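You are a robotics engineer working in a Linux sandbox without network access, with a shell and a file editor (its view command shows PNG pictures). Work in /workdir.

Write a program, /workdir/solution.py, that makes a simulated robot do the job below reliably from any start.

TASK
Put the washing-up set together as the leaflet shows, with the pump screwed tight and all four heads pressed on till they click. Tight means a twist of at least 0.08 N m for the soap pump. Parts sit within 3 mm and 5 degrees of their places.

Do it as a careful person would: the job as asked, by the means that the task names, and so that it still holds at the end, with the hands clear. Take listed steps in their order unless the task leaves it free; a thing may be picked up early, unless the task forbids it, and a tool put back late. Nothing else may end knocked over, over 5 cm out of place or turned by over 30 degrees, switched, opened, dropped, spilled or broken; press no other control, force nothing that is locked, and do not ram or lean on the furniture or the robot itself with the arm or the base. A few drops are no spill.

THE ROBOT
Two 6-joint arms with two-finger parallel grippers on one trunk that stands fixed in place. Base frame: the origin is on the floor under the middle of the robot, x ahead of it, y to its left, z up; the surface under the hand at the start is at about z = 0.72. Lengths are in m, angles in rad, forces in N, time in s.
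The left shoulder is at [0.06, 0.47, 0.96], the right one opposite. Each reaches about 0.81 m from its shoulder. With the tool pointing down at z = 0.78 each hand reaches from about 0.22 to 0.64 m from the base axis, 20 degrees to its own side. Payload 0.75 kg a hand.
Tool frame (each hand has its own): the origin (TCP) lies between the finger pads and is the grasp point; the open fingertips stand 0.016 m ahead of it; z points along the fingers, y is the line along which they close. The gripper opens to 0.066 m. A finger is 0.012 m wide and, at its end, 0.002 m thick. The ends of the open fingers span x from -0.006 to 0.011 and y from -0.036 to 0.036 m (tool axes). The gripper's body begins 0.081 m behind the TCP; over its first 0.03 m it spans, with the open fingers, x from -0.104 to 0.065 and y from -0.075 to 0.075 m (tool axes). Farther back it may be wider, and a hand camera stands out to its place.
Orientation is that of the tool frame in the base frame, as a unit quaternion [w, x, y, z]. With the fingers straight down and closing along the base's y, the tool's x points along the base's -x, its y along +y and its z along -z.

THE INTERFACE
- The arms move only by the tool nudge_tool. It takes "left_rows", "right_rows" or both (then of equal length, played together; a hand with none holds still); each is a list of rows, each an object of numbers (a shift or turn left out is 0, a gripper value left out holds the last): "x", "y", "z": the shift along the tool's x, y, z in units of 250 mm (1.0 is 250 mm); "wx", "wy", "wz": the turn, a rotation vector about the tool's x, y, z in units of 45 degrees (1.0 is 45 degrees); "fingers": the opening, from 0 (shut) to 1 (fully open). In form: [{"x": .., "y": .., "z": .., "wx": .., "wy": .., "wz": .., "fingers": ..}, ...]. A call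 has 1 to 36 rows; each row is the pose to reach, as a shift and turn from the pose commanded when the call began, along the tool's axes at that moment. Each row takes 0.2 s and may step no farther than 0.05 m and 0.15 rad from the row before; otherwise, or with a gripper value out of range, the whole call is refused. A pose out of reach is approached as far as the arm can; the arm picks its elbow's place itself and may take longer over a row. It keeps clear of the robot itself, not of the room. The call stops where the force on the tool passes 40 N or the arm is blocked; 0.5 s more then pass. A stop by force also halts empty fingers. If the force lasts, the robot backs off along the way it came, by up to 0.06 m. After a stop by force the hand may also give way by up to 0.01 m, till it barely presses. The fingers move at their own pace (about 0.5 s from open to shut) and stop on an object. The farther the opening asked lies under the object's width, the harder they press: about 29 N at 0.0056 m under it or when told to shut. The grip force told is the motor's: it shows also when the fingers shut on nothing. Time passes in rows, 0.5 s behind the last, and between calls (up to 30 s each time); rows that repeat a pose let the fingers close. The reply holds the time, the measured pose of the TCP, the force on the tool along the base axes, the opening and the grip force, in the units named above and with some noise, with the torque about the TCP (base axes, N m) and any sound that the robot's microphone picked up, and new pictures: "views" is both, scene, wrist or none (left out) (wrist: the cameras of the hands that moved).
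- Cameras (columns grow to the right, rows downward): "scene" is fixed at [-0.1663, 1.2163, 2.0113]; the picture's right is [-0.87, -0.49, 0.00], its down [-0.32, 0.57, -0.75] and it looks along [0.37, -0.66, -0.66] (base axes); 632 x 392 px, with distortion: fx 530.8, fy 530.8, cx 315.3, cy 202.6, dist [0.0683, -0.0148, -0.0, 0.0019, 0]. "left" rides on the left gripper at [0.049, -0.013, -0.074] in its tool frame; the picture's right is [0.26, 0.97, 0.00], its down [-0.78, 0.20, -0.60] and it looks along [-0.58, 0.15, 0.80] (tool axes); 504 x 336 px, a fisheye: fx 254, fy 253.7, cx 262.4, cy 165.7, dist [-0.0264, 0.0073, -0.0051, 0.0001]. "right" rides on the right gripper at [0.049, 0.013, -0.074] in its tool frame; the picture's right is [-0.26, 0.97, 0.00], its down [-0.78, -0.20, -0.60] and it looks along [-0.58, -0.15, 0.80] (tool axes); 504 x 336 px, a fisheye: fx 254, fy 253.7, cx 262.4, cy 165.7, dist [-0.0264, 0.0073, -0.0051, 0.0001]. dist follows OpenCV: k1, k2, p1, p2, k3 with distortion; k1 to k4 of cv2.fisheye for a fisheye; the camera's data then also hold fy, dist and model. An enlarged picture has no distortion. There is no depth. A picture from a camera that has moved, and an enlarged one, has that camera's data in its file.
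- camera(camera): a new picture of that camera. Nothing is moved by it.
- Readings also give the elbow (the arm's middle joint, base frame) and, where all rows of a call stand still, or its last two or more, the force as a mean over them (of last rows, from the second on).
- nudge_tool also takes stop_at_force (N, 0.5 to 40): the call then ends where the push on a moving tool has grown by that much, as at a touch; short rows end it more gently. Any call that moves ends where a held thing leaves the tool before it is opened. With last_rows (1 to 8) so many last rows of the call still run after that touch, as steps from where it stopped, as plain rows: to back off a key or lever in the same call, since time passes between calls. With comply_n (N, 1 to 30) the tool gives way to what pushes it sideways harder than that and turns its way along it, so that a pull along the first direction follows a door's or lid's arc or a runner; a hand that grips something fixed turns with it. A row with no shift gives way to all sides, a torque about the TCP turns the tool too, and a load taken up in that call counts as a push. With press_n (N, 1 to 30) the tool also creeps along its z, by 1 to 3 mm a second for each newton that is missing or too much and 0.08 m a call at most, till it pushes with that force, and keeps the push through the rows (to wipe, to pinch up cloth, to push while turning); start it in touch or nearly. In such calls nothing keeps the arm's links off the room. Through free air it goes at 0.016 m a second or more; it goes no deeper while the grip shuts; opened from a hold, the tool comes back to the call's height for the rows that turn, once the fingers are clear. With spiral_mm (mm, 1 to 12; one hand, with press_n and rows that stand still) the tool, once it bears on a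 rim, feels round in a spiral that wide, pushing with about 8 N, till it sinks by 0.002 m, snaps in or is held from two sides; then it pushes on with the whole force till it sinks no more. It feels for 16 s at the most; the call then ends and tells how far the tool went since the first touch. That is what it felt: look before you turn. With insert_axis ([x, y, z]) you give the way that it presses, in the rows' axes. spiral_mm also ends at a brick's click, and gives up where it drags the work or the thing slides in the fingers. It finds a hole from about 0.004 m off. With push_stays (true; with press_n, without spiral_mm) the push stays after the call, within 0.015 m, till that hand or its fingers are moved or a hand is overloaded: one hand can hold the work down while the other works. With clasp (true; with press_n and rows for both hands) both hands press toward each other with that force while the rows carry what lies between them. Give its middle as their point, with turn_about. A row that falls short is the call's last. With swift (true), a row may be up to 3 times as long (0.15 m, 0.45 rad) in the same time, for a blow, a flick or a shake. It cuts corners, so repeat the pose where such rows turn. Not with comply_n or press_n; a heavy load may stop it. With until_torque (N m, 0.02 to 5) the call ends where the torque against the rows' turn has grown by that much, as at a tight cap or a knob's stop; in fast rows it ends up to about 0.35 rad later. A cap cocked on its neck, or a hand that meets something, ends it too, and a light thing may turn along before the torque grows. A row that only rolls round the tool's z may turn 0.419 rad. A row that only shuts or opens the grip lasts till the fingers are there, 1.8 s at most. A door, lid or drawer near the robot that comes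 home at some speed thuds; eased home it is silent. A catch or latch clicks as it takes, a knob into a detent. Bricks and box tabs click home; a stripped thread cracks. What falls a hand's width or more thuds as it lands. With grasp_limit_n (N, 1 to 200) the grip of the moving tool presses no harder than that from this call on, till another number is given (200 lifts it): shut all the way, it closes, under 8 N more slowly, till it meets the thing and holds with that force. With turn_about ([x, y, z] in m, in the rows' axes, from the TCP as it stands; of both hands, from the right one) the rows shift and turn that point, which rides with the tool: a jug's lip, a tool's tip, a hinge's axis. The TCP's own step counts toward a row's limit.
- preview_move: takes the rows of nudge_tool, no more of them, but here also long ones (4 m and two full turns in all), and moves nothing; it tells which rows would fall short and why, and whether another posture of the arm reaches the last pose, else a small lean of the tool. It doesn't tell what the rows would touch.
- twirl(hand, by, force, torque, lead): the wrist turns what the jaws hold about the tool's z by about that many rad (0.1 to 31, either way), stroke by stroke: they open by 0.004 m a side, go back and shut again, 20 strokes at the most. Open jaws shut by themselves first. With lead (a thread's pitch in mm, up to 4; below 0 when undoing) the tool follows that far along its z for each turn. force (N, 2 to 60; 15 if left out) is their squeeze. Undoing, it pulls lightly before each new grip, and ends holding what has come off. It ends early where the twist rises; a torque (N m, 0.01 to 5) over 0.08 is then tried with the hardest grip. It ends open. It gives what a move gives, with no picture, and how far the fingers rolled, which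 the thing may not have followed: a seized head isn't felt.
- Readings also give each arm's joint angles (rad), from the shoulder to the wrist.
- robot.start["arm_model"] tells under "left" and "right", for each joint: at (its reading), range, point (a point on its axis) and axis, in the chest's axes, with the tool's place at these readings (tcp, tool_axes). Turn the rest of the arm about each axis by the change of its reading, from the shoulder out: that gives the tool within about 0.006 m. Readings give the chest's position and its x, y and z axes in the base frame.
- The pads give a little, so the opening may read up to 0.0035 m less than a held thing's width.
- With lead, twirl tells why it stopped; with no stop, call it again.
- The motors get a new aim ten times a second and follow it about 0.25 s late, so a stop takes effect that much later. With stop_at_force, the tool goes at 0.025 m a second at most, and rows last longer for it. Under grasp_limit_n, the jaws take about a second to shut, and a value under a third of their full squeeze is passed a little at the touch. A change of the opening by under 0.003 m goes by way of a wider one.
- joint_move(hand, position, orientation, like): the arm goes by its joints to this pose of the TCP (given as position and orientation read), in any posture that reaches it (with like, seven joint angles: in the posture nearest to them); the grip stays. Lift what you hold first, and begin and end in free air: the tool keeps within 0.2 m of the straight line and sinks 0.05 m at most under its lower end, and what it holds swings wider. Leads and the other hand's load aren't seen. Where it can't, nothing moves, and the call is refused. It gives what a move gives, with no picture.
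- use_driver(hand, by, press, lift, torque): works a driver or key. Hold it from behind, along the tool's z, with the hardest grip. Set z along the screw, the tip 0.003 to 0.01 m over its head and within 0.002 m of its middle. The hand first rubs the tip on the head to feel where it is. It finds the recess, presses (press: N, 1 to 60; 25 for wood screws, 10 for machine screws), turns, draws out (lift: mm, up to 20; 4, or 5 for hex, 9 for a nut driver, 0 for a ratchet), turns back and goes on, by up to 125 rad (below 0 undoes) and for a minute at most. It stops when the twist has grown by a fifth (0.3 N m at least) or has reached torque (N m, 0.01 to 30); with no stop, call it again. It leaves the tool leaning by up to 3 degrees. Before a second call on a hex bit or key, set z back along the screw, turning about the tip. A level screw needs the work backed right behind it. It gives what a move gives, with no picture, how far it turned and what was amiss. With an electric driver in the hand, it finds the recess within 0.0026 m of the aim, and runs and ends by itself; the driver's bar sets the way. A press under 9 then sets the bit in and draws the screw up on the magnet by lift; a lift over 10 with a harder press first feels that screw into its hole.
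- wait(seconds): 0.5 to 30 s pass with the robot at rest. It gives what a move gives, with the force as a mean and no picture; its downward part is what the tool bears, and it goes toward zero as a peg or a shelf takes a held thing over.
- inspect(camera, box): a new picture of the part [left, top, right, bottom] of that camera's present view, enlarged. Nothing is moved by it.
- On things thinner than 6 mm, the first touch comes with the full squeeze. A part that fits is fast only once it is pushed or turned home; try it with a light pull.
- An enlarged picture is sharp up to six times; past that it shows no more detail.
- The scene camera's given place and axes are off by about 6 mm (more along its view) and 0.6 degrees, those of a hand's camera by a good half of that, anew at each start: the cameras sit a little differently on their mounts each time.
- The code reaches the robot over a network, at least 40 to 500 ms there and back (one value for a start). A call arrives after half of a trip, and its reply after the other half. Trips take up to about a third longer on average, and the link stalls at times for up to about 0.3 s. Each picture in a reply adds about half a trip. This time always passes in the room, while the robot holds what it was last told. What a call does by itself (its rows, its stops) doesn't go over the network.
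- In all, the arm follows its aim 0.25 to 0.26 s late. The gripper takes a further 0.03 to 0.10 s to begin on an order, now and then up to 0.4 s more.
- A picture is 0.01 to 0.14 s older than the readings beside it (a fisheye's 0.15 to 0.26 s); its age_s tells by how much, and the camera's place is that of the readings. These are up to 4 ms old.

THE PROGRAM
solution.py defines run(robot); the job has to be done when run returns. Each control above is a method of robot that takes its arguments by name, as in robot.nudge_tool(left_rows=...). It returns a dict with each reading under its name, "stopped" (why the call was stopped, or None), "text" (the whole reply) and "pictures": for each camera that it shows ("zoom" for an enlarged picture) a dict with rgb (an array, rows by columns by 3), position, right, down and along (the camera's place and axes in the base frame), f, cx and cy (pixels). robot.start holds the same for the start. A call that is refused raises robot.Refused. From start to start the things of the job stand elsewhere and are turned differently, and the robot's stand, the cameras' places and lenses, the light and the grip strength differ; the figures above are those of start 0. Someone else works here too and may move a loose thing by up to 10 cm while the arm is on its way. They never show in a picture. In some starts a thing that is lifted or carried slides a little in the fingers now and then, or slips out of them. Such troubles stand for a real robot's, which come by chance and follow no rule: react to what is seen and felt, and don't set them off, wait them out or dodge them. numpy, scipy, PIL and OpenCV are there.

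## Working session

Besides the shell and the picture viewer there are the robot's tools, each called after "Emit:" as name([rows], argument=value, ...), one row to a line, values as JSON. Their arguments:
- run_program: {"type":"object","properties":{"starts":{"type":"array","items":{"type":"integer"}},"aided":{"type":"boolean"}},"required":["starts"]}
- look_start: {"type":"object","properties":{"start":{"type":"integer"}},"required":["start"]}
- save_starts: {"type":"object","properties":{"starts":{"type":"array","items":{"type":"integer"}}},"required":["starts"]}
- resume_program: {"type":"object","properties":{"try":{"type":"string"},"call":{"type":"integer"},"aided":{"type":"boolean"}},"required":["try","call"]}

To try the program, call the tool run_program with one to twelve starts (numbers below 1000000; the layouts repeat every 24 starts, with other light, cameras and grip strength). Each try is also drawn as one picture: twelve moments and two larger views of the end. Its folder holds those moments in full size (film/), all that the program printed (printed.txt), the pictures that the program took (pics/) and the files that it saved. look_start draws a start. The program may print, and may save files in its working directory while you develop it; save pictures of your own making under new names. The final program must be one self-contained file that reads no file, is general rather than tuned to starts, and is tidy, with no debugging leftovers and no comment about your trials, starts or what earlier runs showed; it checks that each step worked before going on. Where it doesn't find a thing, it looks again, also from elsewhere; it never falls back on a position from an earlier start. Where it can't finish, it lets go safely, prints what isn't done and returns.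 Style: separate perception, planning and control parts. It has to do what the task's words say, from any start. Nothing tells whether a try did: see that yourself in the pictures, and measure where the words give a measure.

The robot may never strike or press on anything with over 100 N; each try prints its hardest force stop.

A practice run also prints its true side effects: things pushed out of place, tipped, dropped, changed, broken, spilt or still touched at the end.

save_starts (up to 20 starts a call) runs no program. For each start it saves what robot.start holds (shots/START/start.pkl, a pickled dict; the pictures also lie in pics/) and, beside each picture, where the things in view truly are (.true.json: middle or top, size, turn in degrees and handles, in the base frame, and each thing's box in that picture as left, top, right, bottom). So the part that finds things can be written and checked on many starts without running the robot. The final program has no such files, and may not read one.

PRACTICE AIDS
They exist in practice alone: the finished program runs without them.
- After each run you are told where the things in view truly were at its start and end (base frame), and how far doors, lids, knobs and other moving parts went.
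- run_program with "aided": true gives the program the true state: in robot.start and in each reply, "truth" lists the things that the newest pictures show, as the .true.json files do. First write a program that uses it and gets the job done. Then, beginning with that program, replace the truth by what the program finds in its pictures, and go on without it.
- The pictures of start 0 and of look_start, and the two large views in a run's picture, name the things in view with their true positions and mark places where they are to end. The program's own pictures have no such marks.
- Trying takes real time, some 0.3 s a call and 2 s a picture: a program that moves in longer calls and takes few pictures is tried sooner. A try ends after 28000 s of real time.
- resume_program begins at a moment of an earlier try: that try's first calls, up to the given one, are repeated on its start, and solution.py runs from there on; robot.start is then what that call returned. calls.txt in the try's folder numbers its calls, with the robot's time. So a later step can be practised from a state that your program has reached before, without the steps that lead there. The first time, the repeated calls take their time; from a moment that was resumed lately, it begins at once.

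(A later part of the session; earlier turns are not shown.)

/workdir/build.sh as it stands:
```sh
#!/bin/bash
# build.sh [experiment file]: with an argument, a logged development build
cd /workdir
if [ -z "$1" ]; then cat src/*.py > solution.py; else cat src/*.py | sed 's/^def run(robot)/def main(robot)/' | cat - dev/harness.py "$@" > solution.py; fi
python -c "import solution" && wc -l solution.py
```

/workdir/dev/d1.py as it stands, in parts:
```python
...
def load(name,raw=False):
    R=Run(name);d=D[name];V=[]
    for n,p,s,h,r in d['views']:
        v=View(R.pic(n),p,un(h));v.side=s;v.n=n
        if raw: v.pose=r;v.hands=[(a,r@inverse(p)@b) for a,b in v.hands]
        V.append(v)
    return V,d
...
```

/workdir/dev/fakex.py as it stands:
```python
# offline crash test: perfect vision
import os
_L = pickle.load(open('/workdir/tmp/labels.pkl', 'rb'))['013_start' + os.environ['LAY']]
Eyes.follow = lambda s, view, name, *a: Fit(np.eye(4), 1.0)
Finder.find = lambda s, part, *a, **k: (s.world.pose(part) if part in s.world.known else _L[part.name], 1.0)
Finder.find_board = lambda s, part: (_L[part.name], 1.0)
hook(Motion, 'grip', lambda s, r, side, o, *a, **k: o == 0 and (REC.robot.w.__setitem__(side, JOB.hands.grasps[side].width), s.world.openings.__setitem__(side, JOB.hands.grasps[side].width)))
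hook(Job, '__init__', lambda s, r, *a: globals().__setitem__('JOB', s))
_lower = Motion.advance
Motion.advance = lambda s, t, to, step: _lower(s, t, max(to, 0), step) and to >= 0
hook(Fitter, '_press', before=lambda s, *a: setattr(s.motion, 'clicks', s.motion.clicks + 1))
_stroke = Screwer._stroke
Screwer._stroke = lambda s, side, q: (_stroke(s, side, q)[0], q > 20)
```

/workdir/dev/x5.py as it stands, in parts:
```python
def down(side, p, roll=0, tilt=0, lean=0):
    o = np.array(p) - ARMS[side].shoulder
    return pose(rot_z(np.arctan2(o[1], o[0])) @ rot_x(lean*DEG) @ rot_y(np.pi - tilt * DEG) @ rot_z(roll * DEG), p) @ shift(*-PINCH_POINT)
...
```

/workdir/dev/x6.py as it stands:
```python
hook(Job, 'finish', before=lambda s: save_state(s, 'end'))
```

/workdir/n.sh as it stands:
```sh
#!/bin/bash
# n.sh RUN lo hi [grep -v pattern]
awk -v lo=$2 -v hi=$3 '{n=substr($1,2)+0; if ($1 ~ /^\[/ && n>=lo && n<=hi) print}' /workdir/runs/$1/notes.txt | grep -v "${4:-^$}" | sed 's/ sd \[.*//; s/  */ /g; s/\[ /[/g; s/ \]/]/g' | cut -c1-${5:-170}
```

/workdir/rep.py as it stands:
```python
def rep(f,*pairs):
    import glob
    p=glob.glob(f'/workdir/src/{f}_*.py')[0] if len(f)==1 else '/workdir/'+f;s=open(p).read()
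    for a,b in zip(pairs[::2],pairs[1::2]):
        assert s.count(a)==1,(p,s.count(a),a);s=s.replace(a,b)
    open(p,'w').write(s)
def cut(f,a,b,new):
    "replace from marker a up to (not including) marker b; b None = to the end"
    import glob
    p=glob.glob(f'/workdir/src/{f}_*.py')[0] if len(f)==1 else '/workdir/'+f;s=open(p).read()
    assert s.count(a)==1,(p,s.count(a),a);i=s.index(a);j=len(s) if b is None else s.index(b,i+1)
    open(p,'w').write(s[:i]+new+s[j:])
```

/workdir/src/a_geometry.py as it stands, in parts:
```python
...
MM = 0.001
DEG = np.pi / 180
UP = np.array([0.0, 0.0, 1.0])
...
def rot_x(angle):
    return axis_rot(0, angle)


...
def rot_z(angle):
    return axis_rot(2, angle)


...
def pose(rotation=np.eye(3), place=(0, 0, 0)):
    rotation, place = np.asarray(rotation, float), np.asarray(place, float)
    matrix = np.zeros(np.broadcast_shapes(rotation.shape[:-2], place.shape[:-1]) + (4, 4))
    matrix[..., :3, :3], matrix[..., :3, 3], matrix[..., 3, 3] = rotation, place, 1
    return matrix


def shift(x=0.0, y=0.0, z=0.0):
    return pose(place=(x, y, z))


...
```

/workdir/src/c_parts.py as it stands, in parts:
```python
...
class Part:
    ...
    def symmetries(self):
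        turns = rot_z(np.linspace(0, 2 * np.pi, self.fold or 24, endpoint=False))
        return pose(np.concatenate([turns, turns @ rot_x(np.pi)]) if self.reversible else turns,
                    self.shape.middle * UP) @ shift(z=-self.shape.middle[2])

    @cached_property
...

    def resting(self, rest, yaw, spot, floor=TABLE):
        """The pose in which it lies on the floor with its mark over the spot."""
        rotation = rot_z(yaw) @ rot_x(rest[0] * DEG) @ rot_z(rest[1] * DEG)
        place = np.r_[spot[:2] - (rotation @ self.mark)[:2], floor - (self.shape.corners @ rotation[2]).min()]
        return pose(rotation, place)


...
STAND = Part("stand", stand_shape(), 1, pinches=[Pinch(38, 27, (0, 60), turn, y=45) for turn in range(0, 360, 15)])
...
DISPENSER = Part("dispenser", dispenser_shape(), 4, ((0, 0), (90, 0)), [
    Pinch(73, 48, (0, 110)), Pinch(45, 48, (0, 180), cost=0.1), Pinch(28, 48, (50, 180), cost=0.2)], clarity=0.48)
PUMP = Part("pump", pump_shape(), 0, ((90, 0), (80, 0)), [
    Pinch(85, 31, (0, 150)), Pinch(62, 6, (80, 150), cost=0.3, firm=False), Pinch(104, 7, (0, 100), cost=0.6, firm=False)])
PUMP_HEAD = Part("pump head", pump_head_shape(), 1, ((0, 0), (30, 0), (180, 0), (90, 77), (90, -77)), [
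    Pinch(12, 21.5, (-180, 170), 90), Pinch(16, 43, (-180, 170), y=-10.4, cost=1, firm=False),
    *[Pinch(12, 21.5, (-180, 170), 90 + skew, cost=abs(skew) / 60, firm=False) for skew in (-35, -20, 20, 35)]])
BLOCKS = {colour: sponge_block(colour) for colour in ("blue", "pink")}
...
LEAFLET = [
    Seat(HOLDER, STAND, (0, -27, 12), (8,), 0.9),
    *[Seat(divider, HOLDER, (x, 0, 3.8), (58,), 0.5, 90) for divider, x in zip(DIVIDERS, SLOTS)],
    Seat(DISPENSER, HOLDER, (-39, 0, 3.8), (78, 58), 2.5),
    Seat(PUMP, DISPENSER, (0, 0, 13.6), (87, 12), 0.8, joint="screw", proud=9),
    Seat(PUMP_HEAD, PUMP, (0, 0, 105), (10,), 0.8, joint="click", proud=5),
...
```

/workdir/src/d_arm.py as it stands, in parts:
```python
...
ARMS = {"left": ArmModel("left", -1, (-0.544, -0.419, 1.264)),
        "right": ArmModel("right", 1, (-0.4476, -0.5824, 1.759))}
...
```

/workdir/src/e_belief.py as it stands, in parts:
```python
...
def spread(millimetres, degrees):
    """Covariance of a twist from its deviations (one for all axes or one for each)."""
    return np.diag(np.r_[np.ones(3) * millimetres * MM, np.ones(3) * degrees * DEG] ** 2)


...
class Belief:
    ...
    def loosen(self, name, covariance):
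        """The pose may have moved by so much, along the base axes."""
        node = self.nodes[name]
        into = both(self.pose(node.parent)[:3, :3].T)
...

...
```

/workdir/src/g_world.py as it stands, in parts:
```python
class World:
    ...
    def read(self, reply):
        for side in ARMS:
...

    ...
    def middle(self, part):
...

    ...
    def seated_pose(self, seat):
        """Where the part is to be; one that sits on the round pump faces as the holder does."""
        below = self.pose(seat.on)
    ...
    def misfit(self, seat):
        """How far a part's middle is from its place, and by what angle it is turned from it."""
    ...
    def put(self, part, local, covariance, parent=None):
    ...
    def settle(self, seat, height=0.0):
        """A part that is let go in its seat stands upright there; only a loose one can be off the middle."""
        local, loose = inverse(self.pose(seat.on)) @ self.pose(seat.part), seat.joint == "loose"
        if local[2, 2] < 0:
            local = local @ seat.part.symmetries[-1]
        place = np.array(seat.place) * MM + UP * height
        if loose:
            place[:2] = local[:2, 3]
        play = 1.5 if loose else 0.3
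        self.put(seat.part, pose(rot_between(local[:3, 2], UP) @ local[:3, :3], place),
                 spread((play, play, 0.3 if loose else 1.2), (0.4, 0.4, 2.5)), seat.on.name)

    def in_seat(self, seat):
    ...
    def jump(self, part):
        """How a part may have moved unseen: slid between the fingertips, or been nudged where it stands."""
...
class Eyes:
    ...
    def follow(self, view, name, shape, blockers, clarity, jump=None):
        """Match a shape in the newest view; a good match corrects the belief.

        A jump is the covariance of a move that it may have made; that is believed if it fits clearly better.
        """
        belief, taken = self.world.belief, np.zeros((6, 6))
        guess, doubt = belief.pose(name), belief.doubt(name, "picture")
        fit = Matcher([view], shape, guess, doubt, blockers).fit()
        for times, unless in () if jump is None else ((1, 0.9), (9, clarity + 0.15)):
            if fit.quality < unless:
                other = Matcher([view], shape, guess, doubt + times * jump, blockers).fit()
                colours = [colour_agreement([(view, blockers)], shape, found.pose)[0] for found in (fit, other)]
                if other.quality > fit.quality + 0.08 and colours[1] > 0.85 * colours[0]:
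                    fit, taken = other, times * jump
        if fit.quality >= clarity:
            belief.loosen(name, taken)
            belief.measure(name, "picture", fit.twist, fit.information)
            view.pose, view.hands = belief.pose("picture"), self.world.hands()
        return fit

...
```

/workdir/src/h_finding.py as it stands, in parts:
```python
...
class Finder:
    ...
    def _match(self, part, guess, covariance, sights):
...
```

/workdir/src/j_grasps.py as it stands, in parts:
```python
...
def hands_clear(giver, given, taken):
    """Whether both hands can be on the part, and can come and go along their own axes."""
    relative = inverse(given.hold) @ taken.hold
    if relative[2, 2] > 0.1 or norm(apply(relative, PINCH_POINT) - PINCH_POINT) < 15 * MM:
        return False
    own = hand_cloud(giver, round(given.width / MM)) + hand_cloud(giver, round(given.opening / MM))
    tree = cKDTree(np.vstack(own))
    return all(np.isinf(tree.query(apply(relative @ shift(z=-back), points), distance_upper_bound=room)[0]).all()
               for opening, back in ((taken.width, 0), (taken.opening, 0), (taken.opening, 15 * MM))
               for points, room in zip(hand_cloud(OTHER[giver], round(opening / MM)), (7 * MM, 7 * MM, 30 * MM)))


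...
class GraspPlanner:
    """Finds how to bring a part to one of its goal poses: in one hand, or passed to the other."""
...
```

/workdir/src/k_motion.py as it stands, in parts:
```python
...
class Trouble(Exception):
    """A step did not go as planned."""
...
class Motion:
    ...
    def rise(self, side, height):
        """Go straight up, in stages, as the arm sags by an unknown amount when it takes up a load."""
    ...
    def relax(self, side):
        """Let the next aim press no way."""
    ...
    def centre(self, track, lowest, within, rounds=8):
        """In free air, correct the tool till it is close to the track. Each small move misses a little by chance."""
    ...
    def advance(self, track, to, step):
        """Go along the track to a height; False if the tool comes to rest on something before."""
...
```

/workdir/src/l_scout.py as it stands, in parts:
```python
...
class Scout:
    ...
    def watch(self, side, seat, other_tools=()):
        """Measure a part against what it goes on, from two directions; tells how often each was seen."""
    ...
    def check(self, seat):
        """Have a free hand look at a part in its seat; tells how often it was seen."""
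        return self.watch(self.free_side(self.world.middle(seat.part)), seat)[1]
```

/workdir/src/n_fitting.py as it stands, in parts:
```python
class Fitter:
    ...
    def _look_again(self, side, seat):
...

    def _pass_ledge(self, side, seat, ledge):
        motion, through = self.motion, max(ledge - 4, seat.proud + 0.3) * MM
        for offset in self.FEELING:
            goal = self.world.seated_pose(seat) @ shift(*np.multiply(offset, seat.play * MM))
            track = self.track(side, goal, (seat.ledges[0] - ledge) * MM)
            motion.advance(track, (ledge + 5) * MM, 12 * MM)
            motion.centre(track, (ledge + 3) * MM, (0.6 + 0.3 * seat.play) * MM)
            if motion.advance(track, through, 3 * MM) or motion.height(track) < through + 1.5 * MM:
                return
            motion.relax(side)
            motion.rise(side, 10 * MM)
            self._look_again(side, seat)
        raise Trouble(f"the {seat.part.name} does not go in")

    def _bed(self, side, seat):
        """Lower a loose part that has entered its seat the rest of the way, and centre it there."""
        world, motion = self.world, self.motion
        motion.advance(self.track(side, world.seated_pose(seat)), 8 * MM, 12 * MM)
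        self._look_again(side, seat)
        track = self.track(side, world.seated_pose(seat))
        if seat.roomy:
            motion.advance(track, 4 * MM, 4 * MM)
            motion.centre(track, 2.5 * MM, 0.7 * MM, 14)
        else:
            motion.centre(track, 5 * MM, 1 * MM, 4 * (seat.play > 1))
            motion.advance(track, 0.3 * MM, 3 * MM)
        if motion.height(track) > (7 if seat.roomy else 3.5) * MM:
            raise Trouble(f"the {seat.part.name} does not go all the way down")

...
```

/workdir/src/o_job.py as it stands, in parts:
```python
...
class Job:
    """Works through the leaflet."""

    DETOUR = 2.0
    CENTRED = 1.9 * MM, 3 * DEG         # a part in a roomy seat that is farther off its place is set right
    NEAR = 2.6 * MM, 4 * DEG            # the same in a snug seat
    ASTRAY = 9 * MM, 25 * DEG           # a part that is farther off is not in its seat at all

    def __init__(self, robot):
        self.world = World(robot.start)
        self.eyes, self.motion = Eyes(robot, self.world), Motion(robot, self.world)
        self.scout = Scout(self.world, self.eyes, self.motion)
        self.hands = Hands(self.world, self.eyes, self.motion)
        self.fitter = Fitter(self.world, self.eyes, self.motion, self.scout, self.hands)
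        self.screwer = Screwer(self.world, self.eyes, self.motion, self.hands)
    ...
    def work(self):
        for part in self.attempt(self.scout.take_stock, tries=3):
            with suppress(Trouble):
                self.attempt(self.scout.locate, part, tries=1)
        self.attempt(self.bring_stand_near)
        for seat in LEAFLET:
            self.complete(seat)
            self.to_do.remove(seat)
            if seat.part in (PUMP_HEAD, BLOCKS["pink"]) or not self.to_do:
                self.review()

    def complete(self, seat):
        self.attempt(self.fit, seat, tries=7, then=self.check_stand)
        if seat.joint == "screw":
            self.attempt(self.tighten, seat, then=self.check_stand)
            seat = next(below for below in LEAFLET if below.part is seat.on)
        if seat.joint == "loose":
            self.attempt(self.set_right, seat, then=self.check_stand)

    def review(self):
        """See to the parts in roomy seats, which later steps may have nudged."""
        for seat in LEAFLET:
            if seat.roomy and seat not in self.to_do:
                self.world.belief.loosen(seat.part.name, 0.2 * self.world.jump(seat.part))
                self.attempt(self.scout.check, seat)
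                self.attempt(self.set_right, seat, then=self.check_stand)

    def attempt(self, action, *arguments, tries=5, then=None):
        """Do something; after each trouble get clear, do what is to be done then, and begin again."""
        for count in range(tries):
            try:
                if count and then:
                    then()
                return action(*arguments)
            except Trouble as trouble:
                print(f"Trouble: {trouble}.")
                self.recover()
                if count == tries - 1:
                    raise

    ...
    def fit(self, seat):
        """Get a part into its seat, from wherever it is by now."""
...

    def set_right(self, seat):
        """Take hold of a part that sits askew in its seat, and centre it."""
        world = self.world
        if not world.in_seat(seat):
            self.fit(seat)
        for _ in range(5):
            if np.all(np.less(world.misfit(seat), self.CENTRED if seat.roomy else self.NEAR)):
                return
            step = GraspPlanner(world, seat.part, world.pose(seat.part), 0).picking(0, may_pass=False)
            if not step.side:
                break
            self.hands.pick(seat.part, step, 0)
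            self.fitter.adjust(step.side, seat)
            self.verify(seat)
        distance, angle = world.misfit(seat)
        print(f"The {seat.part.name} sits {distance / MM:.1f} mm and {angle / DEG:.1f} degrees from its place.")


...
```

```bash
cd /workdir && cat src/h_finding.py; cat dev/hooks.py
```

```text
def in_the_way(eye, target, radius, shapes):
    """Those shapes that may hide something within the radius of the target."""
    near = []
    for shape, at in shapes:
        middle = apply(at, shape.middle) - eye
        along = np.clip(middle @ unit(target - eye), 0, norm(target - eye))
        if norm(middle - along * unit(target - eye)) < radius + shape.radius:
            near.append((shape, at))
    return near


class Finder:
    """Searches views for a part whose place is unknown: first by colour, then by shape."""

    CELL = 6 * MM
    SURE, LIKELY, POSSIBLE = 0.55, 0.42, 0.28
    BY_CHANCE = 0.35                    # the share of its edges that a wrong pose finds
    FLAT = spread((3, 3, 1), (0.4, 0.4, 6))
    LEANING = spread(3, 6)
    UNCALIBRATED = spread((8, 8, 4), (1, 1, 2))

    def __init__(self, world, views):
        self.world, self.views = world, views

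    def find(self, part, near=None, reach=0.15, most_views=4):
        """The best pose for the part and its score; the pose that it was last seen in takes part."""
        others, best = self.world.shapes([part, *self.world.riders(part)]), (None, 0.0)
        if part in self.world.known:
            sights = self._sights(part, self.world.middle(part), others)[:most_views]
            best = max(best, *self._fits(part, self.world.pose(part), sights), key=lambda found: found[1])
        for spot in self._spots(part, near, reach):
            sights = self._sights(part, spot, others)[:most_views]
            for guess in self._guesses(part, spot, sights) if sights else ():
                best = max(best, *self._fits(part, guess, sights), key=lambda found: found[1])
            if best[1] > self.SURE:
                break
        if part.look_alikes and best[1] > self.POSSIBLE / 2:
            sights = self._sights(part, apply(best[0], part.mark), others)[:most_views]
            best = max(self._fits(part, self._best_look_alike(part, best[0], sights), sights), key=lambda found: found[1])
        self._free_memory()
        return best

    def _spots(self, part, near, reach, count=5):
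        """Places at which the views agree on the part's colours, the best first."""
        world, grid = self.world, self._grid(self.CELL)
        heights = {round(apply(part.resting(rest, 0, UP), part.mark)[2] / 0.015) * 0.015 for rest in part.rests}
        grids = np.stack([grid + UP * (height + 4 * MM) for height in heights])
        covers = world.shapes([part, *world.riders(part), STAND, BEECH, WALNUT])
        size = part.mark_size
        votes, voters = np.zeros((2,) + grids.shape[:-1], np.float32)
        for view in self.views:
            sigma = np.clip(view.pixels_on_table(0.65 * size) / 3, 1, 12)
            mask = view.uncovered(view.hands) * (0.25 + 0.75 * view.uncovered(covers))
            likeness = np.max([view.likeness(colour) for colour in part.telling_colours], axis=0)
            share, weight = blur(likeness * mask, sigma), blur(mask, sigma)
            found = sample(np.dstack([np.sqrt(share * weight), weight]), view.project(grids)[0], 3)
            votes, voters = votes + found[..., 0], voters + found[..., 1]
        evidence = votes / (voters + 0.5) * world.on_table(grid)
        if STAND in world.known and part is not STAND:
            evidence[:, np.all(np.abs(apply(inverse(world.pose(STAND)), grid)[..., :2]) < (0.103, 0.073), axis=-1)] *= 0.5
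        for other in world.known & set(LOOSE) - {part, *world.riders(part), *world.held.values()}:
            evidence *= norm((grid - apply(world.pose(other), other.mark))[..., :2], axis=-1) > 0.55 * other.shape.radius
        if near is not None:
            evidence *= norm((grid - near)[..., :2], axis=-1) < reach
        for _ in range(count):
            best = np.unravel_index(evidence.argmax(), evidence.shape)
            if evidence[best] > 0.12:
                yield grids[best]
            evidence *= norm((grid - grids[best])[..., :2], axis=-1) > 1.5 * size + 12 * MM

    def _sights(self, part, spot, others):
        """The views that show a spot, the best first, each with what may be in its way."""
        probes = spot + 0.7 * part.shape.radius * np.vstack([np.zeros(3), rot_z(np.arange(8) * np.pi / 4)[:, 0]])
        rated = []
        for view in self.views:
            if view.frames(probes).any():
                blockers = in_the_way(view.eye, spot, 1.5 * part.shape.radius, others)
                share = view.shows(probes, blockers).mean()
                if share > 0.3:
                    rated.append((share - norm(view.eye - spot), view, blockers))
        return [(view, blockers) for _, view, blockers in sorted(rated, key=lambda item: -item[0])]

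    def _guesses(self, part, spot, sights, count=3):
        """The resting poses about a spot that suit the views best."""
        step = 1.2 * MM + 0.035 * part.shape.radius
        span = int(max(5, 1.4 * part.mark_size / step))
        twists = np.mgrid[-span:span + 1, -span:span + 1].reshape(2, -1).T * step @ np.eye(2, 6)
        floor, rated = (self.world.floor if part in LOOSE else lambda _: TABLE), []
        for rarity, rest in enumerate(part.rests):
            fold = part.fold if rest[0] in (0, 180) else 1
            turns = int(np.clip(np.ceil(part.shape.radius * 5 / step), 24, 36)) // fold if fold else 1
            for yaw in np.arange(turns) * 2 * np.pi / turns / max(fold, 1):
                at = part.resting(rest, yaw, spot, floor(spot))
                score = 0.6 * colour_agreement(sights[:3], part.shape, at, twists[:, :3])
                for view, blockers in sights[:3]:
                    outline = Outline(view, part.shape, at, blockers, 150)
                    if len(outline.index) > 5:
                        width = min((3, 6, 12), key=lambda w: abs(np.log(w / (step * outline.scale))))
                        score += outline.score(twists, width, 50) / len(sights[:3])
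                rated.append((score.max() - 0.02 * rarity, moved(at, twists[score.argmax()])))
        rated.sort(key=lambda item: -item[0])
        chosen = []
        for score, at in rated:
            if score > 0.8 * rated[0][0] and all(norm(twist_between(at, other)[3:]) > 25 * DEG for other in chosen):
                chosen.append(at)
        return [shift(z=floor(apply(at, part.mark)) - floor(spot)) @ at for at in chosen[:count]]

    def _match(self, part, guess, covariance, sights):
        blockers = list({id(shape): (shape, at) for _, near in sights for shape, at in near}.values())
        blockers += [(rider.shape, guess @ inverse(self.world.pose(part)) @ self.world.pose(rider))
                     for rider in self.world.riders(part)]
        about = carry_twist(apply(guess, part.mark), guess[:3, 3])
        return Matcher([view for view, _ in sights], part.shape, guess, about @ covariance @ about.T, blockers).fit()

    def _fits(self, part, guess, sights):
        """The guess fitted to the views, lying flat and free to lean, with scores; freedom flatters a short outline."""
        for covariance in (self.FLAT, self.LEANING) if part in LOOSE else (self.UNCALIBRATED,):
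            fit = self._match(part, guess, covariance, sights)
            flattery = np.interp(fit.length / part.shape.radius, (1, 4), (0.3, 0.1)) * (covariance is self.LEANING)
            colours = 0.3 + 0.7 * np.sqrt(colour_agreement(sights, part.shape, fit.pose)[0])
            yield fit.pose, (1 - flattery) * fit.quality * colours * self._plausibility(part, fit.pose)

    def _best_look_alike(self, part, at, sights):
        """Of the poses with the same outer outline, the one that accounts for the most edges."""
        turns = (shift(*part.shape.middle) @ pose(rot_x(x * DEG) @ rot_z(z * DEG)) @ shift(*-part.shape.middle)
                 for x, z in part.look_alikes)
        fits = (self._match(part, at @ turn, self.LEANING, sights) for turn in turns)
        return max(fits, key=lambda fit: (fit.quality - self.BY_CHANCE) * fit.length).pose

    def _plausibility(self, part, at):
        """A loose part lies on the table, neither floats nor sinks in, and does not share its place with another."""
        world, middle = self.world, apply(at, part.shape.middle)
        if part not in LOOSE or any(norm(apply(world.seated_pose(seat), part.shape.middle) - middle) < 15 * MM
                                    for seat in LEAFLET if seat.part is part and seat.on in world.riders(STAND)):
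            return 1.0
        alone = all(norm(world.middle(other) - middle) > 15 * MM for other in world.known & set(LOOSE) - {part})
        return alone * world.on_table(middle, 0.2 * part.shape.radius) / (1 + (world.gap(part, at) / 0.02) ** 2)

    def find_board(self, board):
        """The boards lie square to the table and are redder than it."""
        grid = self._grid(self.CELL / 2) + UP * (TABLE + BOARD_THICKNESS)
        total = sum(sample(np.dstack([view.looks[..., 1].clip(-0.1, 0.05), np.ones_like(view.looks[..., 1])])
                           * view.uncovered(view.hands + self.world.shapes())[..., None], view.project(grid)[0], 3)
                    for view in self.views)
        size = np.ptp(board.shape.corners, axis=0)[1::-1]
        inner, edge, outer = (cv2.boxFilter(total, -1, tuple(((size + more) / self.CELL).astype(int) * 2 + 1),
                                            normalize=False) for more in (-0.03, 0, 0.03))
        inside, outside = (band[..., 0] / (band[..., 1] + 1) for band in (edge - inner, outer - edge))
        contrast = (inside - outside) * self.world.on_table(grid, 0.03) * ((edge - inner)[..., 1] > 1500)
        best = None, 0.0
        for _ in range(3):
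            spot = grid[np.unravel_index(contrast.argmax(), contrast.shape)]
            contrast *= norm(grid - spot, axis=-1) > 0.1
            sights = self._sights(board, spot, [])[:5]
            best = max(best, *self._fits(board, shift(*spot[:2], TABLE), sights), key=lambda found: found[1])
            self._free_memory()
        return best

    def _free_memory(self):
        for view in self.views:
            view.free_memory()

    @staticmethod
    def _grid(cell):
        return np.moveaxis(np.mgrid[0.15:0.95:cell, -0.7:0.7:cell, 0:1][..., 0], 0, -1)
def hook(cls, name, after=None, before=None):
    f = getattr(cls, name)
    def g(self, *a, **k):
        if before: before(self, *a, **k)
        r = f(self, *a, **k)
        if after: after(self, r, *a, **k)
        return r
    setattr(cls, name, g)
def desc(st):
    if not st.side: return 'none'
    T = st.at @ st.grasp.hold; p = apply(st.grasp.hold, PINCH_POINT) / MM
    return f"{st.cost:.1f} {st.side[0]} p{p.round().astype(int)} a{angle_between(st.grasp.hold[:3,2],-UP)/DEG:.0f} t{angle_between(T[:3,2],-UP)/DEG:.0f}"
def pdesc(P): return 'None' if P is None else f"{(P[:3,3]/MM).round().astype(int)} tilt {angle_between(P[:3,2],UP)/DEG:.0f} yaw {yaw_of(P)/DEG:.0f}"
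def terr(part, P):
    l = REC.truth.get(TRUE_NAMES[part.name])
    if not l or P is None: return ''
    c = apply(P, part.shape.corners); c = (c.min(0) + c.max(0)) / 2
    t = min(l, key=lambda t: norm(c - t['centre']))
    return f"true-err {((c - t['centre'])/MM).round()} tilt {t.get('tilt')} yaw {t.get('yaw')}"
hook(Finder, 'find', lambda s, r, part, *a, **k: (note('FIND', part.name, len(s.views), r[1], pdesc(r[0]), terr(part, r[0])), LOG.append(('find', REC.n, part.name, r, [(v.n, v.pose, named(v.hands)) for v in s.views], named(s.world.shapes())))))
hook(Eyes, 'shoot', lambda s, r, *a: setattr(r, 'n', REC.n))
hook(Finder, 'find_board', lambda s, r, part: note('FIND', part.name, r[1], pdesc(r[0])))
hook(GraspPlanner, 'picking', lambda s, r, *a, **k: note('PLAN', s.part.name, 'exact' if s.exact else 'aside', desc(r)))
hook(Hands, 'hand_over', before=lambda s, g, st: note('HANDOVER', desc(st)))
hook(Motion, 'grip', lambda s, r, side, o, *a, **k: note(' grip', side, o / MM, '->', s.world.openings[side] / MM, s.reply[side + '_grasp_force']))
hook(Motion, 'line', lambda s, r, side, goal, *a, **k: note('   line', side[0], 'miss', s.miss(side, goal, PINCH_POINT) / MM, (twist_between(s.world.tool(side), goal)[3:] / DEG).round(1), 'z', s.world.tool(side)[2, 3] / MM, 'F', s.reply[side + '_wrist_force']))
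hook(Motion, 'advance', lambda s, r, t, to, step: note(' lower to' if r else ' CAUGHT to', to / MM, 'h', s.height(t) / MM, 'lat', s.miss(t.side, t.at(s.height(t)), t.point) / MM))
def mis(w, seat):
    at = w.pose(seat.part); g = seat.part.nearest_like(w.seated_pose(seat), at); R = w.pose(STAND)[:3, :3]
    return ((w.middle(seat.part) - apply(g, seat.part.shape.middle)) @ R / MM).round(1), (twist_between(g, at)[3:] @ R / DEG).round(1)
def save_state(job, tag):
    w = job.world
    st = dict(n=REC.n, nodes={k: vars(v) for k, v in w.belief.nodes.items()}, cov=w.belief.covariance, known=[p.name for p in w.known], held={s: p.name for s, p in w.held.items()},
              servos={s: vars(v) for s, v in job.motion.servos.items()}, offsets=job.eyes.offsets, grasps={s: vars(g) for s, g in job.hands.grasps.items()}, joints=dict(w.joints))
    LOG.append(('state', tag, copy.deepcopy(st))); note('STATE', tag, 'cpu', round(time.process_time()), 'real', round(time.time() - T0))
def restore(robot, run, tag):
    L = pickle.load(open(f'/workdir/runs/{run}/log.pkl', 'rb')); st = [e[2] for e in L if e[0] == 'state' and e[1] == tag][0]
    robot.start = dict(robot.start); robot.start['pictures'] = {k: dict(p, rgb=np.zeros((336, 504, 3), np.uint8)) for k, p in L[0][4]['pictures'].items()}
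    LOG[:] = [L[0]]
    last = [e for e in L if e[0] == 'call' and e[1] <= st['n'] and 'left_position' in e[4]][-1][4]
    robot.start.update({k: v for k, v in last.items() if k != 'pictures'})
    job = Job(robot); w = job.world
    w.belief.nodes = {k: Node(**v) for k, v in st['nodes'].items()}; w.belief.covariance = st['cov']; P = {p.name: p for p in THINGS}
    w.known = {P[k] for k in st['known']}; w.held = {s: P[k] for s, k in st['held'].items()}; job.eyes.offsets = st['offsets']; w.joints = st['joints']
    for s, v in st['servos'].items(): vars(job.motion.servos[s]).update(v)
    job.hands.grasps = {s: Grasp(**g) for s, g in st['grasps'].items()}; robot.n = st['n']
    return job
hook(Job, 'verify', lambda s, r, seat: note('FITTED', seat.part.name, *mis(s.world, seat)))
hook(Job, 'tighten', lambda s, r, seat: note('TIGHT', *mis(s.world, seat), *mis(s.world, LEAFLET[3])), lambda s, seat: save_state(s, 'tighten'))
hook(Job, 'complete', before=lambda s, seat: save_state(s, seat.part.name))
hook(Job, 'bring_stand_near', before=lambda s: save_state(s, 'stand'))
hook(Motion, 'swing', lambda s, r, side, q: note('   swing', q[5], 'lag', wrap(q - s.world.joints[side])[5] * ARMS[side].sign / DEG, 'M', s.reply[side + '_moment'][2], s.world.tool(side)[:3, 3] / MM, s.reply[side + '_wrist_force']))
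hook(Fitter, '_press', lambda s, r, *a: note('PRESSED'))
hook(Trouble, '__init__', lambda s, r, *a: note('TROUBLE', *a))
_plan_route = plan_route
def plan_route(*a):
    t = time.process_time(); r = _plan_route(*a); t = time.process_time() - t
    if r is None or t > 1 or len(r) > 40: note('ROUTE', a[2], None if r is None else len(r), t)
    return r
_plan_view = plan_view
def plan_view(world, relief, side, points, *a):
    r = _plan_view(world, relief, side, points, *a)
    if r is None: note('VIEW none')
    elif world.held:
        t = points.mean(axis=0); d = t - (r @ world.mount(side))[:3, 3]
        note('  view', side[0], 'head', round(wrap(np.arctan2(d[1], d[0]) - heading_from(side, t)) / DEG), 'pitch', round(angle_between(d, -UP) / DEG), 'd', norm(d), 'room', round(room_between_arms(world, side, r) / MM), ARMS[side].solve(r))
    return r
hook(Scout, 'check', lambda s, r, seat: note('CHECK', seat.part.name, r, *mis(s.world, seat)))
hook(Fitter, 'adjust', before=lambda s, side, seat: note('ADJUST', seat.part.name))
hook(Screwer, '_stroke', lambda s, r, *a: note('STROKE', *r))
```

```bash
cd /workdir && python - <<'E'
import json,glob,collections
c=collections.defaultdict(collections.Counter)
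for f in sorted(glob.glob('shots/*/pics/*scene*.true.json')):
    d=json.load(open(f)); d=d if isinstance(d,list) else d.get('things',d)
    for t in d:
        c[t['name']][t.get('tilt')]+=1
for k,v in c.items(): print(k,dict(v))
E
cat rep.py; cat src/e_belief.py | sed -n 1,96p
```

```text
stone sink stand {0: 20}
white sponge holder {0: 12, 7: 2, 5: 1, 14: 1, 4: 1, 6: 3}
green divider {4: 40}
green soap dispenser {90: 4, 0: 14, 74: 1, 10: 1}
pink sponge block {0: 17, 90: 3}
blue scouring block {0: 14, 90: 6}
teal tipped brush handle {0: 20}
orange tipped brush handle {0: 20}
purple tipped brush handle {0: 20}
soap pump {76: 1, 88: 5, 90: 13, 96: 1}
pump head {0: 17, 30: 1, 29: 2}
teal bottle brush head {0: 17, 90: 3}
orange pot brush head {0: 18, 180: 2}
purple sponge head {91: 3, 0: 16, 180: 1}
beech drying board {0: 11}
walnut drying board {0: 9}
def rep(f,*pairs):
    import glob
    p=glob.glob(f'/workdir/src/{f}_*.py')[0] if len(f)==1 else '/workdir/'+f;s=open(p).read()
    for a,b in zip(pairs[::2],pairs[1::2]):
        assert s.count(a)==1,(p,s.count(a),a);s=s.replace(a,b)
    open(p,'w').write(s)
def cut(f,a,b,new):
    "replace from marker a up to (not including) marker b; b None = to the end"
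    import glob
    p=glob.glob(f'/workdir/src/{f}_*.py')[0] if len(f)==1 else '/workdir/'+f;s=open(p).read()
    assert s.count(a)==1,(p,s.count(a),a);i=s.index(a);j=len(s) if b is None else s.index(b,i+1)
    open(p,'w').write(s[:i]+new+s[j:])


# ======================================================================================
# Perception: what is where, and how sure that is
# ======================================================================================

def spread(millimetres, degrees):
    """Covariance of a twist from its deviations (one for all axes or one for each)."""
    return np.diag(np.r_[np.ones(3) * millimetres * MM, np.ones(3) * degrees * DEG] ** 2)


def both(rotation):
    return np.kron(np.eye(2), rotation)


@dataclass
class Node:
    parent: str
    local: np.ndarray       # the estimated pose in the parent
    onward: np.ndarray      # a known pose that follows it, such as a joint's turn
    span: slice


class Belief:
    """A Kalman filter over a tree of poses: links, cameras and things."""

    def __init__(self):
        self.nodes = {}
        self.covariance = np.zeros((0, 0))

    def place(self, name, parent, local, covariance):
        """Add a pose, or start it afresh."""
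        size = len(self.covariance)
        span = self.nodes[name].span if name in self.nodes else slice(size, size + 6)
        if span.start == size:
            self.covariance = np.pad(self.covariance, (0, 6))
        self.nodes[name] = Node(parent, local, np.eye(4), span)
        self.covariance[span], self.covariance[:, span] = 0, 0
        self.covariance[span, span] = covariance

    def pose(self, name):
        if name is None:
            return np.eye(4)
        node = self.nodes[name]
        return self.pose(node.parent) @ node.local @ node.onward

    def _jacobian(self, name, about):
        jacobian = np.zeros((6, len(self.covariance)))
        while name is not None:
            node = self.nodes[name]
            above = self.pose(node.parent)
            jacobian[:, node.span] = carry_twist(apply(above, node.local[:3, 3]), about) @ both(above[:3, :3])
            name = node.parent
        return jacobian

    def _relative(self, name, other):
        about = self.pose(name)[:3, 3]
        return self._jacobian(name, about) - self._jacobian(other, about)

    def doubt(self, name, other):
        """Covariance of one pose as seen from another, along the base axes."""
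        jacobian = self._relative(name, other)
        return jacobian @ self.covariance @ jacobian.T

    def measure(self, name, other, twist, information):
        """Take in that, seen from the other, a pose lies off its estimate by the twist."""
        jacobian = self._relative(name, other)
        shared = self.covariance @ jacobian.T
        gain = shared @ np.linalg.solve(np.eye(6) + information @ jacobian @ shared, information)
        self.covariance -= gain @ shared.T
        self.covariance = (self.covariance + self.covariance.T) / 2
        change = gain @ twist
        for node in self.nodes.values():
            node.local = moved(node.local, change[node.span])

    def attach(self, name, parent):
        """From now on the pose rides with another parent."""
        node, above = self.nodes[name], self.pose(parent)
        change = np.eye(len(self.covariance))
        change[node.span] = both(above[:3, :3].T) @ self._relative(name, parent)
        node.local, node.parent = inverse(above) @ self.pose(name), parent
        self.covariance = change @ self.covariance @ change.T

    def loosen(self, name, covariance):
        """The pose may have moved by so much, along the base axes."""
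        node = self.nodes[name]
        into = both(self.pose(node.parent)[:3, :3].T)
        self.covariance[node.span, node.span] += into @ covariance @ into.T

    def fade(self, name, kept, covariance):
        """Keep only a share of what is known about a small error that changes with posture."""
        node = self.nodes[name]
        node.local = moved(np.eye(4), kept * twist_between(np.eye(4), node.local))
        self.covariance[node.span] *= kept
        self.covariance[:, node.span] *= kept
        self.covariance[node.span, node.span] += (1 - kept ** 2) * covariance
```

```bash
cd /workdir && python - <<'E'
from rep import *
rep('c','''        turns = rot_z(np.linspace(0, 2 * np.pi, self.fold or 24, endpoint=False))
        return pose(np.concatenate([turns, turns @ rot_x(np.pi)]) if self.reversible else turns,
                    self.shape.middle * UP) @ shift(z=-self.shape.middle[2])
''','''        return pose(rot_z(np.linspace(0, 2 * np.pi, self.fold or 24, endpoint=False)))
''','''    def resting(self, rest,''','''    def turned_over(self, at, about_x, about_z=0):
        """The pose after a turn about the part's middle, in degrees."""
        return at @ pose(rot_x(about_x * DEG) @ rot_z(about_z * DEG), self.shape.middle) @ shift(*-self.shape.middle)

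    def resting(self, rest,''')
rep('h','''        turns = (shift(*part.shape.middle) @ pose(rot_x(x * DEG) @ rot_z(z * DEG)) @ shift(*-part.shape.middle)
                 for x, z in part.look_alikes)
        fits = (self._match(part, at @ turn, self.LEANING, sights) for turn in turns)
''','''        fits = (self._match(part, part.turned_over(at, *turn), self.LEANING, sights) for turn in part.look_alikes)
''')
rep('g','''        if local[2, 2] < 0:
            local = local @ seat.part.symmetries[-1]
''','','''                if other.quality > fit.quality + 0.08 and colours[1] > 0.85 * colours[0]:
''','''                flattery = np.interp(other.length / shape.radius, (1, 4), (0.25, 0.08))
                if other.quality > fit.quality + flattery and colours[1] > 0.85 * colours[0]:
''')
rep('l','''            return False
        if part is STAND:
''','''            return False
        if part.reversible and at[:3, 2] @ (ARMS[side].shoulder + UP - at[:3, 3]) < 0:
            at = part.turned_over(at, 180)
        if part is STAND:
''')
E
sed -n 1,60p src/a_geometry.py; ./n.sh 033_start14 540 800 "see\|line\|view\|grip\|lower\|swing" 150
```

```text
"""Assemble the washing-up set with two arms.

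The file has five parts: geometry, models, perception, planning and control.
Poses are 4 x 4 matrices in the base frame; twists are (shift, rotation vector).
"""
import itertools
import re
from contextlib import suppress
from dataclasses import dataclass, replace
from functools import cached_property, lru_cache

import cv2
import numpy as np
from scipy.sparse.csgraph import dijkstra
from scipy.spatial import cKDTree
from scipy.spatial.transform import Rotation

# ======================================================================================
# Geometry
# ======================================================================================

MM = 0.001
DEG = np.pi / 180
UP = np.array([0.0, 0.0, 1.0])
norm = np.linalg.norm


def unit(v):
    v = np.asarray(v, float)
    return v / np.maximum(norm(v, axis=-1, keepdims=True), 1e-15)


def rot(vector):
    return Rotation.from_rotvec(vector).as_matrix()


def rot_vector(matrix):
    return Rotation.from_matrix(matrix).as_rotvec()


def axis_rot(axis, angle):
    """Rotation about a coordinate axis; an array of angles gives a stack of matrices."""
    angle = np.asarray(angle, float)
    i, j = (axis + 1) % 3, (axis + 2) % 3
    matrix = np.zeros(angle.shape + (3, 3))
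    matrix[..., axis, axis] = 1
    matrix[..., i, i] = matrix[..., j, j] = np.cos(angle)
    matrix[..., j, i] = np.sin(angle)
    matrix[..., i, j] = -matrix[..., j, i]
    return matrix


def rot_x(angle):
    return axis_rot(0, angle)


def rot_y(angle):
    return axis_rot(1, angle)


[559] CAUGHT to 0.0 h 5.91 lat [-0.04 0.82 0.01]
[561] TEXT nudge_tool None ['heard: snap']
[562] PRESSED
[566] FITTED pump head [0. 0.3 0.3] [0.1 0. -0.4]
[571] CHECK dispenser 2 [0. -1.6 0.2] [0.2 0.2 -0.4]
[571] STATE blue block cpu 124 real 1145
[576] FIND blue block 2 0.84 [392 149 735] tilt 90 yaw -122 true-err [-1. 1. 0.] tilt 90 yaw 10.0
[576] PLAN blue block exact 2.0 l p[0 0 72] a70 t20
[589] HANDOVER 1.8 r p[0 0 72] a0 t44
[632] FITTED blue block [0.5 -0.4 0.1] [0. 0.2 -0.2]
[632] STATE pink block cpu 132 real 1225
[637] FIND pink block 2 0.66 [714 192 721] tilt 0 yaw 101 true-err [-1. 3. 2.] tilt 0 yaw -79.0
[637] PLAN pink block exact 3.0 l p[0 0 72] a60 t60
[650] HANDOVER 1.8 r p[0 0 13] a180 t54
[699] FITTED pink block [0. 0. -0.1] [-0. 0.2 0.1]
[704] CHECK dispenser 2 [0.2 -2.2 0.2] [0.3 0.3 -0.3]
[704] PLAN dispenser exact 1.9 r p[0 0 73] a40 t42
[717] ADJUST dispenser
[733] FITTED dispenser [-3.9 -1.4 1.1] [-0.2 -0.2 -0.]
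[733] PLAN dispenser exact 1.9 r p[0 0 73] a40 t41
[745] ADJUST dispenser
[776] CHECK dispenser 2 [3.2 -1.9 -0.6] [0.2 0.6 -0.8]
[776] FITTED dispenser [3.2 -1.9 -0.6] [0.2 0.6 -0.8]
[776] PLAN dispenser exact 2.2 r p[0 0 73] a40 t39
[788] ADJUST dispenser
```

```bash
cd /workdir && python - <<'E'
from rep import *
rep('o','''    CENTRED = 1.9 * MM, 3 * DEG         # a part in a roomy seat that is farther off its place is set right
    NEAR = 2.6 * MM, 4 * DEG            # the same in a snug seat
''','''    CENTRED = 1.7 * MM, 3 * DEG         # a part just put in a roomy seat is set right if it is farther off its place
    NEAR = 2.4 * MM, 4 * DEG            # the same for any other part
''','''            if seat.part in (PUMP_HEAD, BLOCKS["pink"]) or not self.to_do:
                self.review()
''','''            if seat.part is BLOCKS["pink"] or not self.to_do:
                self.review()
''')
cut('o','''        if seat.joint == "screw":
            self.attempt(self.tighten''','''    def attempt(self''','''        if seat.joint == "screw":
            self.attempt(self.tighten, seat, then=self.check_stand)
        if seat.part in (PUMP, PUMP_HEAD):
            self.inspect(SEATS[DISPENSER], self.CENTRED)
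        elif seat.joint == "loose":
            self.attempt(self.set_right, seat, self.CENTRED if seat.roomy else self.NEAR, then=self.check_stand)

    def review(self):
        for seat in LEAFLET:
            if seat.roomy and seat not in self.to_do:
                self.inspect(seat, self.NEAR)

    def inspect(self, seat, limit):
        """See to a part that later steps may have nudged."""
        self.attempt(self.scout.check, seat)
        self.attempt(self.set_right, seat, limit, then=self.check_stand)

''')
cut('o','''    def set_right(self, seat):''','''            step = GraspPlanner(world, seat.part, world.pose''','''    def set_right(self, seat, limit):
        """Take hold of a part that a second look too finds askew in its seat, and centre it."""
        world = self.world

        def sits_right():
            return np.all(np.less(world.misfit(seat), limit))

        if not world.in_seat(seat):
            self.fit(seat)
        for _ in range(5):
            if sits_right() or self.scout.check(seat) and sits_right():
                return
''')
rep('l','''        return self.watch(self.free_side''','''        self.world.belief.loosen(seat.part.name, 0.2 * self.world.jump(seat.part))
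        return self.watch(self.free_side''')
s=open('src/c_parts.py').read()+'SEATS = {seat.part: seat for seat in LEAFLET}\n'; open('src/c_parts.py','w').write(s)
cut('n','''    def _pass_ledge(''','''    def _bed(''','''    def _pass_ledge(self, side, seat, ledge):
        world, motion, through = self.world, self.motion, max(ledge - 4, seat.proud + 0.3) * MM
        entered = (ledge - 1) * MM if seat.joint == "click" else through + 1.5 * MM
        for offset in self.FEELING:
            goal = world.seated_pose(seat) @ shift(*np.multiply(offset, seat.play * MM))
            track = self.track(side, goal, (seat.ledges[0] - ledge) * MM)
            motion.advance(track, (ledge + 5) * MM, 12 * MM)
            motion.centre(track, (ledge + 3) * MM, (0.6 + 0.3 * seat.play) * MM)
            if motion.advance(track, through, 3 * MM) or motion.height(track) < entered or self._wedged(side, seat, track):
                return
        raise Trouble(f"the {seat.part.name} does not go in")

    def _wedged(self, side, seat, track):
        """Lift a part that has caught. If what it goes on comes along, the part has entered it and goes back down."""
        world, motion = self.world, self.motion
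        height, below = motion.height(track), replace(world.belief.nodes[seat.on.name])
        motion.relax(side)
        motion.rise(side, 10 * MM)
        self._look_again(side, seat)
        if (world.belief.nodes[seat.on.name].local - below.local)[2, 3] < 5 * MM:
            return False
        motion.advance(track, height, 4 * MM)
        world.put(seat.on, below.local, spread(0.7, 0.7), below.parent)
        return True

''')
E
grep -n "def tighten" -A 12 src/o_job.py; grep -h "CAUGHT" runs/033_*/notes.txt runs/032_*/notes.txt | sed 's/  */ /g' | awk '{print $4,$6}' | sort -n | tr '\n' ';'
```

```text
197:    def tighten(self, seat):
198-        if not self.world.in_seat(seat):
199-            self.fit(seat)
200-        step = self.screwer.plan()
201-        if not step.side:
202-            raise Trouble("the pump cannot be reached from above")
203-        self.screwer.screw(seat, step)
204-        self.scout.watch(step.side, seat)
205-        if self.world.misfit(seat)[0] > 4 * MM:
206-            raise Trouble("the pump is tight before it is all the way down")
207-
208-    def set_right(self, seat, limit):
209-        """Take hold of a part that a second look too finds askew in its seat, and centre it."""
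-40.0 -0.02;-40.0 -0.05;-40.0 -0.06;-40.0 -0.08;-40.0 -0.14;-40.0 -0.15;-40.0 -0.16;-40.0 -0.21;-40.0 -0.24;-40.0 -0.24;-40.0 -0.25;-40.0 -0.26;-40.0 -0.26;-40.0 -0.29;-40.0 -0.58;-40.0 -0.75;-40.0 -0.9;-40.0 -0.92;-40.0 -1.07;-40.0 -1.11;-40.0 -1.38;-40.0 -1.61;-40.0 -1.77;-40.0 -2.87;-40.0 0.02;-40.0 0.02;-40.0 0.09;-40.0 0.11;-40.0 0.15;-40.0 0.17;-40.0 0.18;-40.0 0.21;-40.0 0.22;-40.0 0.22;-40.0 0.23;-40.0 0.26;-40.0 0.26;-40.0 0.35;-40.0 0.35;-40.0 0.35;-40.0 0.41;-40.0 0.41;-40.0 0.45;-40.0 0.51;-40.0 0.55;-40.0 1.13;-40.0 1.45;-40.0 1.55;-40.0 1.8;-40.0 2.18;-40.0 2.43;-40.0 2.46;0.0 2.71;0.0 3.57;0.0 3.67;0.0 3.74;0.0 3.84;0.0 3.86;0.0 3.9;0.0 4.07;0.0 4.09;0.0 4.22;0.0 4.27;0.0 4.31;0.0 4.36;0.0 4.46;0.0 4.48;0.0 4.56;0.0 4.59;0.0 4.66;0.0 4.71;0.0 4.8;0.0 4.97;0.0 5.05;0.0 5.09;0.0 5.1;0.0 5.12;0.0 5.18;0.0 5.2;0.0 5.34;0.0 5.49;0.0 5.55;0.0 5.56;0.0 5.6;0.0 5.73;0.0 5.74;0.0 5.91;0.0 5.92;0.0 6.01;0.0 6.11;0.0 6.13;0.0 6.51;0.0 6.73;0.0 6.83;0.0 6.85;0.0 6.91;0.0 7.32;0.0 7.49;0.0 7.61;0.3 1.64;4.0 5.15;4.0 5.48;4.0 6.74;4.0 6.91;4.0 6.92;5.0 10.94;5.0 28.26;6.0 9.06;6.0 9.27;6.0 9.29;6.0 9.37;7.0 7.62;7.0 7.88;7.0 8.17;7.0 8.95;7.0 9.28;8.0 17.86;9.3 11.6;9.3 13.13;9.3 14.07;9.3 14.68;13.0 15.63;31.0 34.59;31.0 37.62;31.0 39.13;74.0 80.39;92.0 107.37;
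```

```bash
cd /workdir && python - <<'E'
from rep import *
rep('n','entered = (ledge - 1) * MM if','entered = (ledge - 1.5) * MM if')
E
export LAY=13; ./build.sh dev/hooks.py dev/fakex.py dev/x6.py && python dev/fake.py $LAY 2>&1 | tail -12 | cut -c1-200; ./build.sh dev/hooks.py dev/x6.py; df -h /workdir | tail -1; du -sh runs
```

```text
2923 solution.py
The holder sits 3.1 mm and 0.0 degrees from its place.
The teal handle sits 5.2 mm and 0.0 degrees from its place.
The washing-up set is put together.
calls 1319 real 97 in calls 0 cpu 137
2910 solution.py
/dev/vda        252G  5.2G   76G   7% /
3.7G	runs
```

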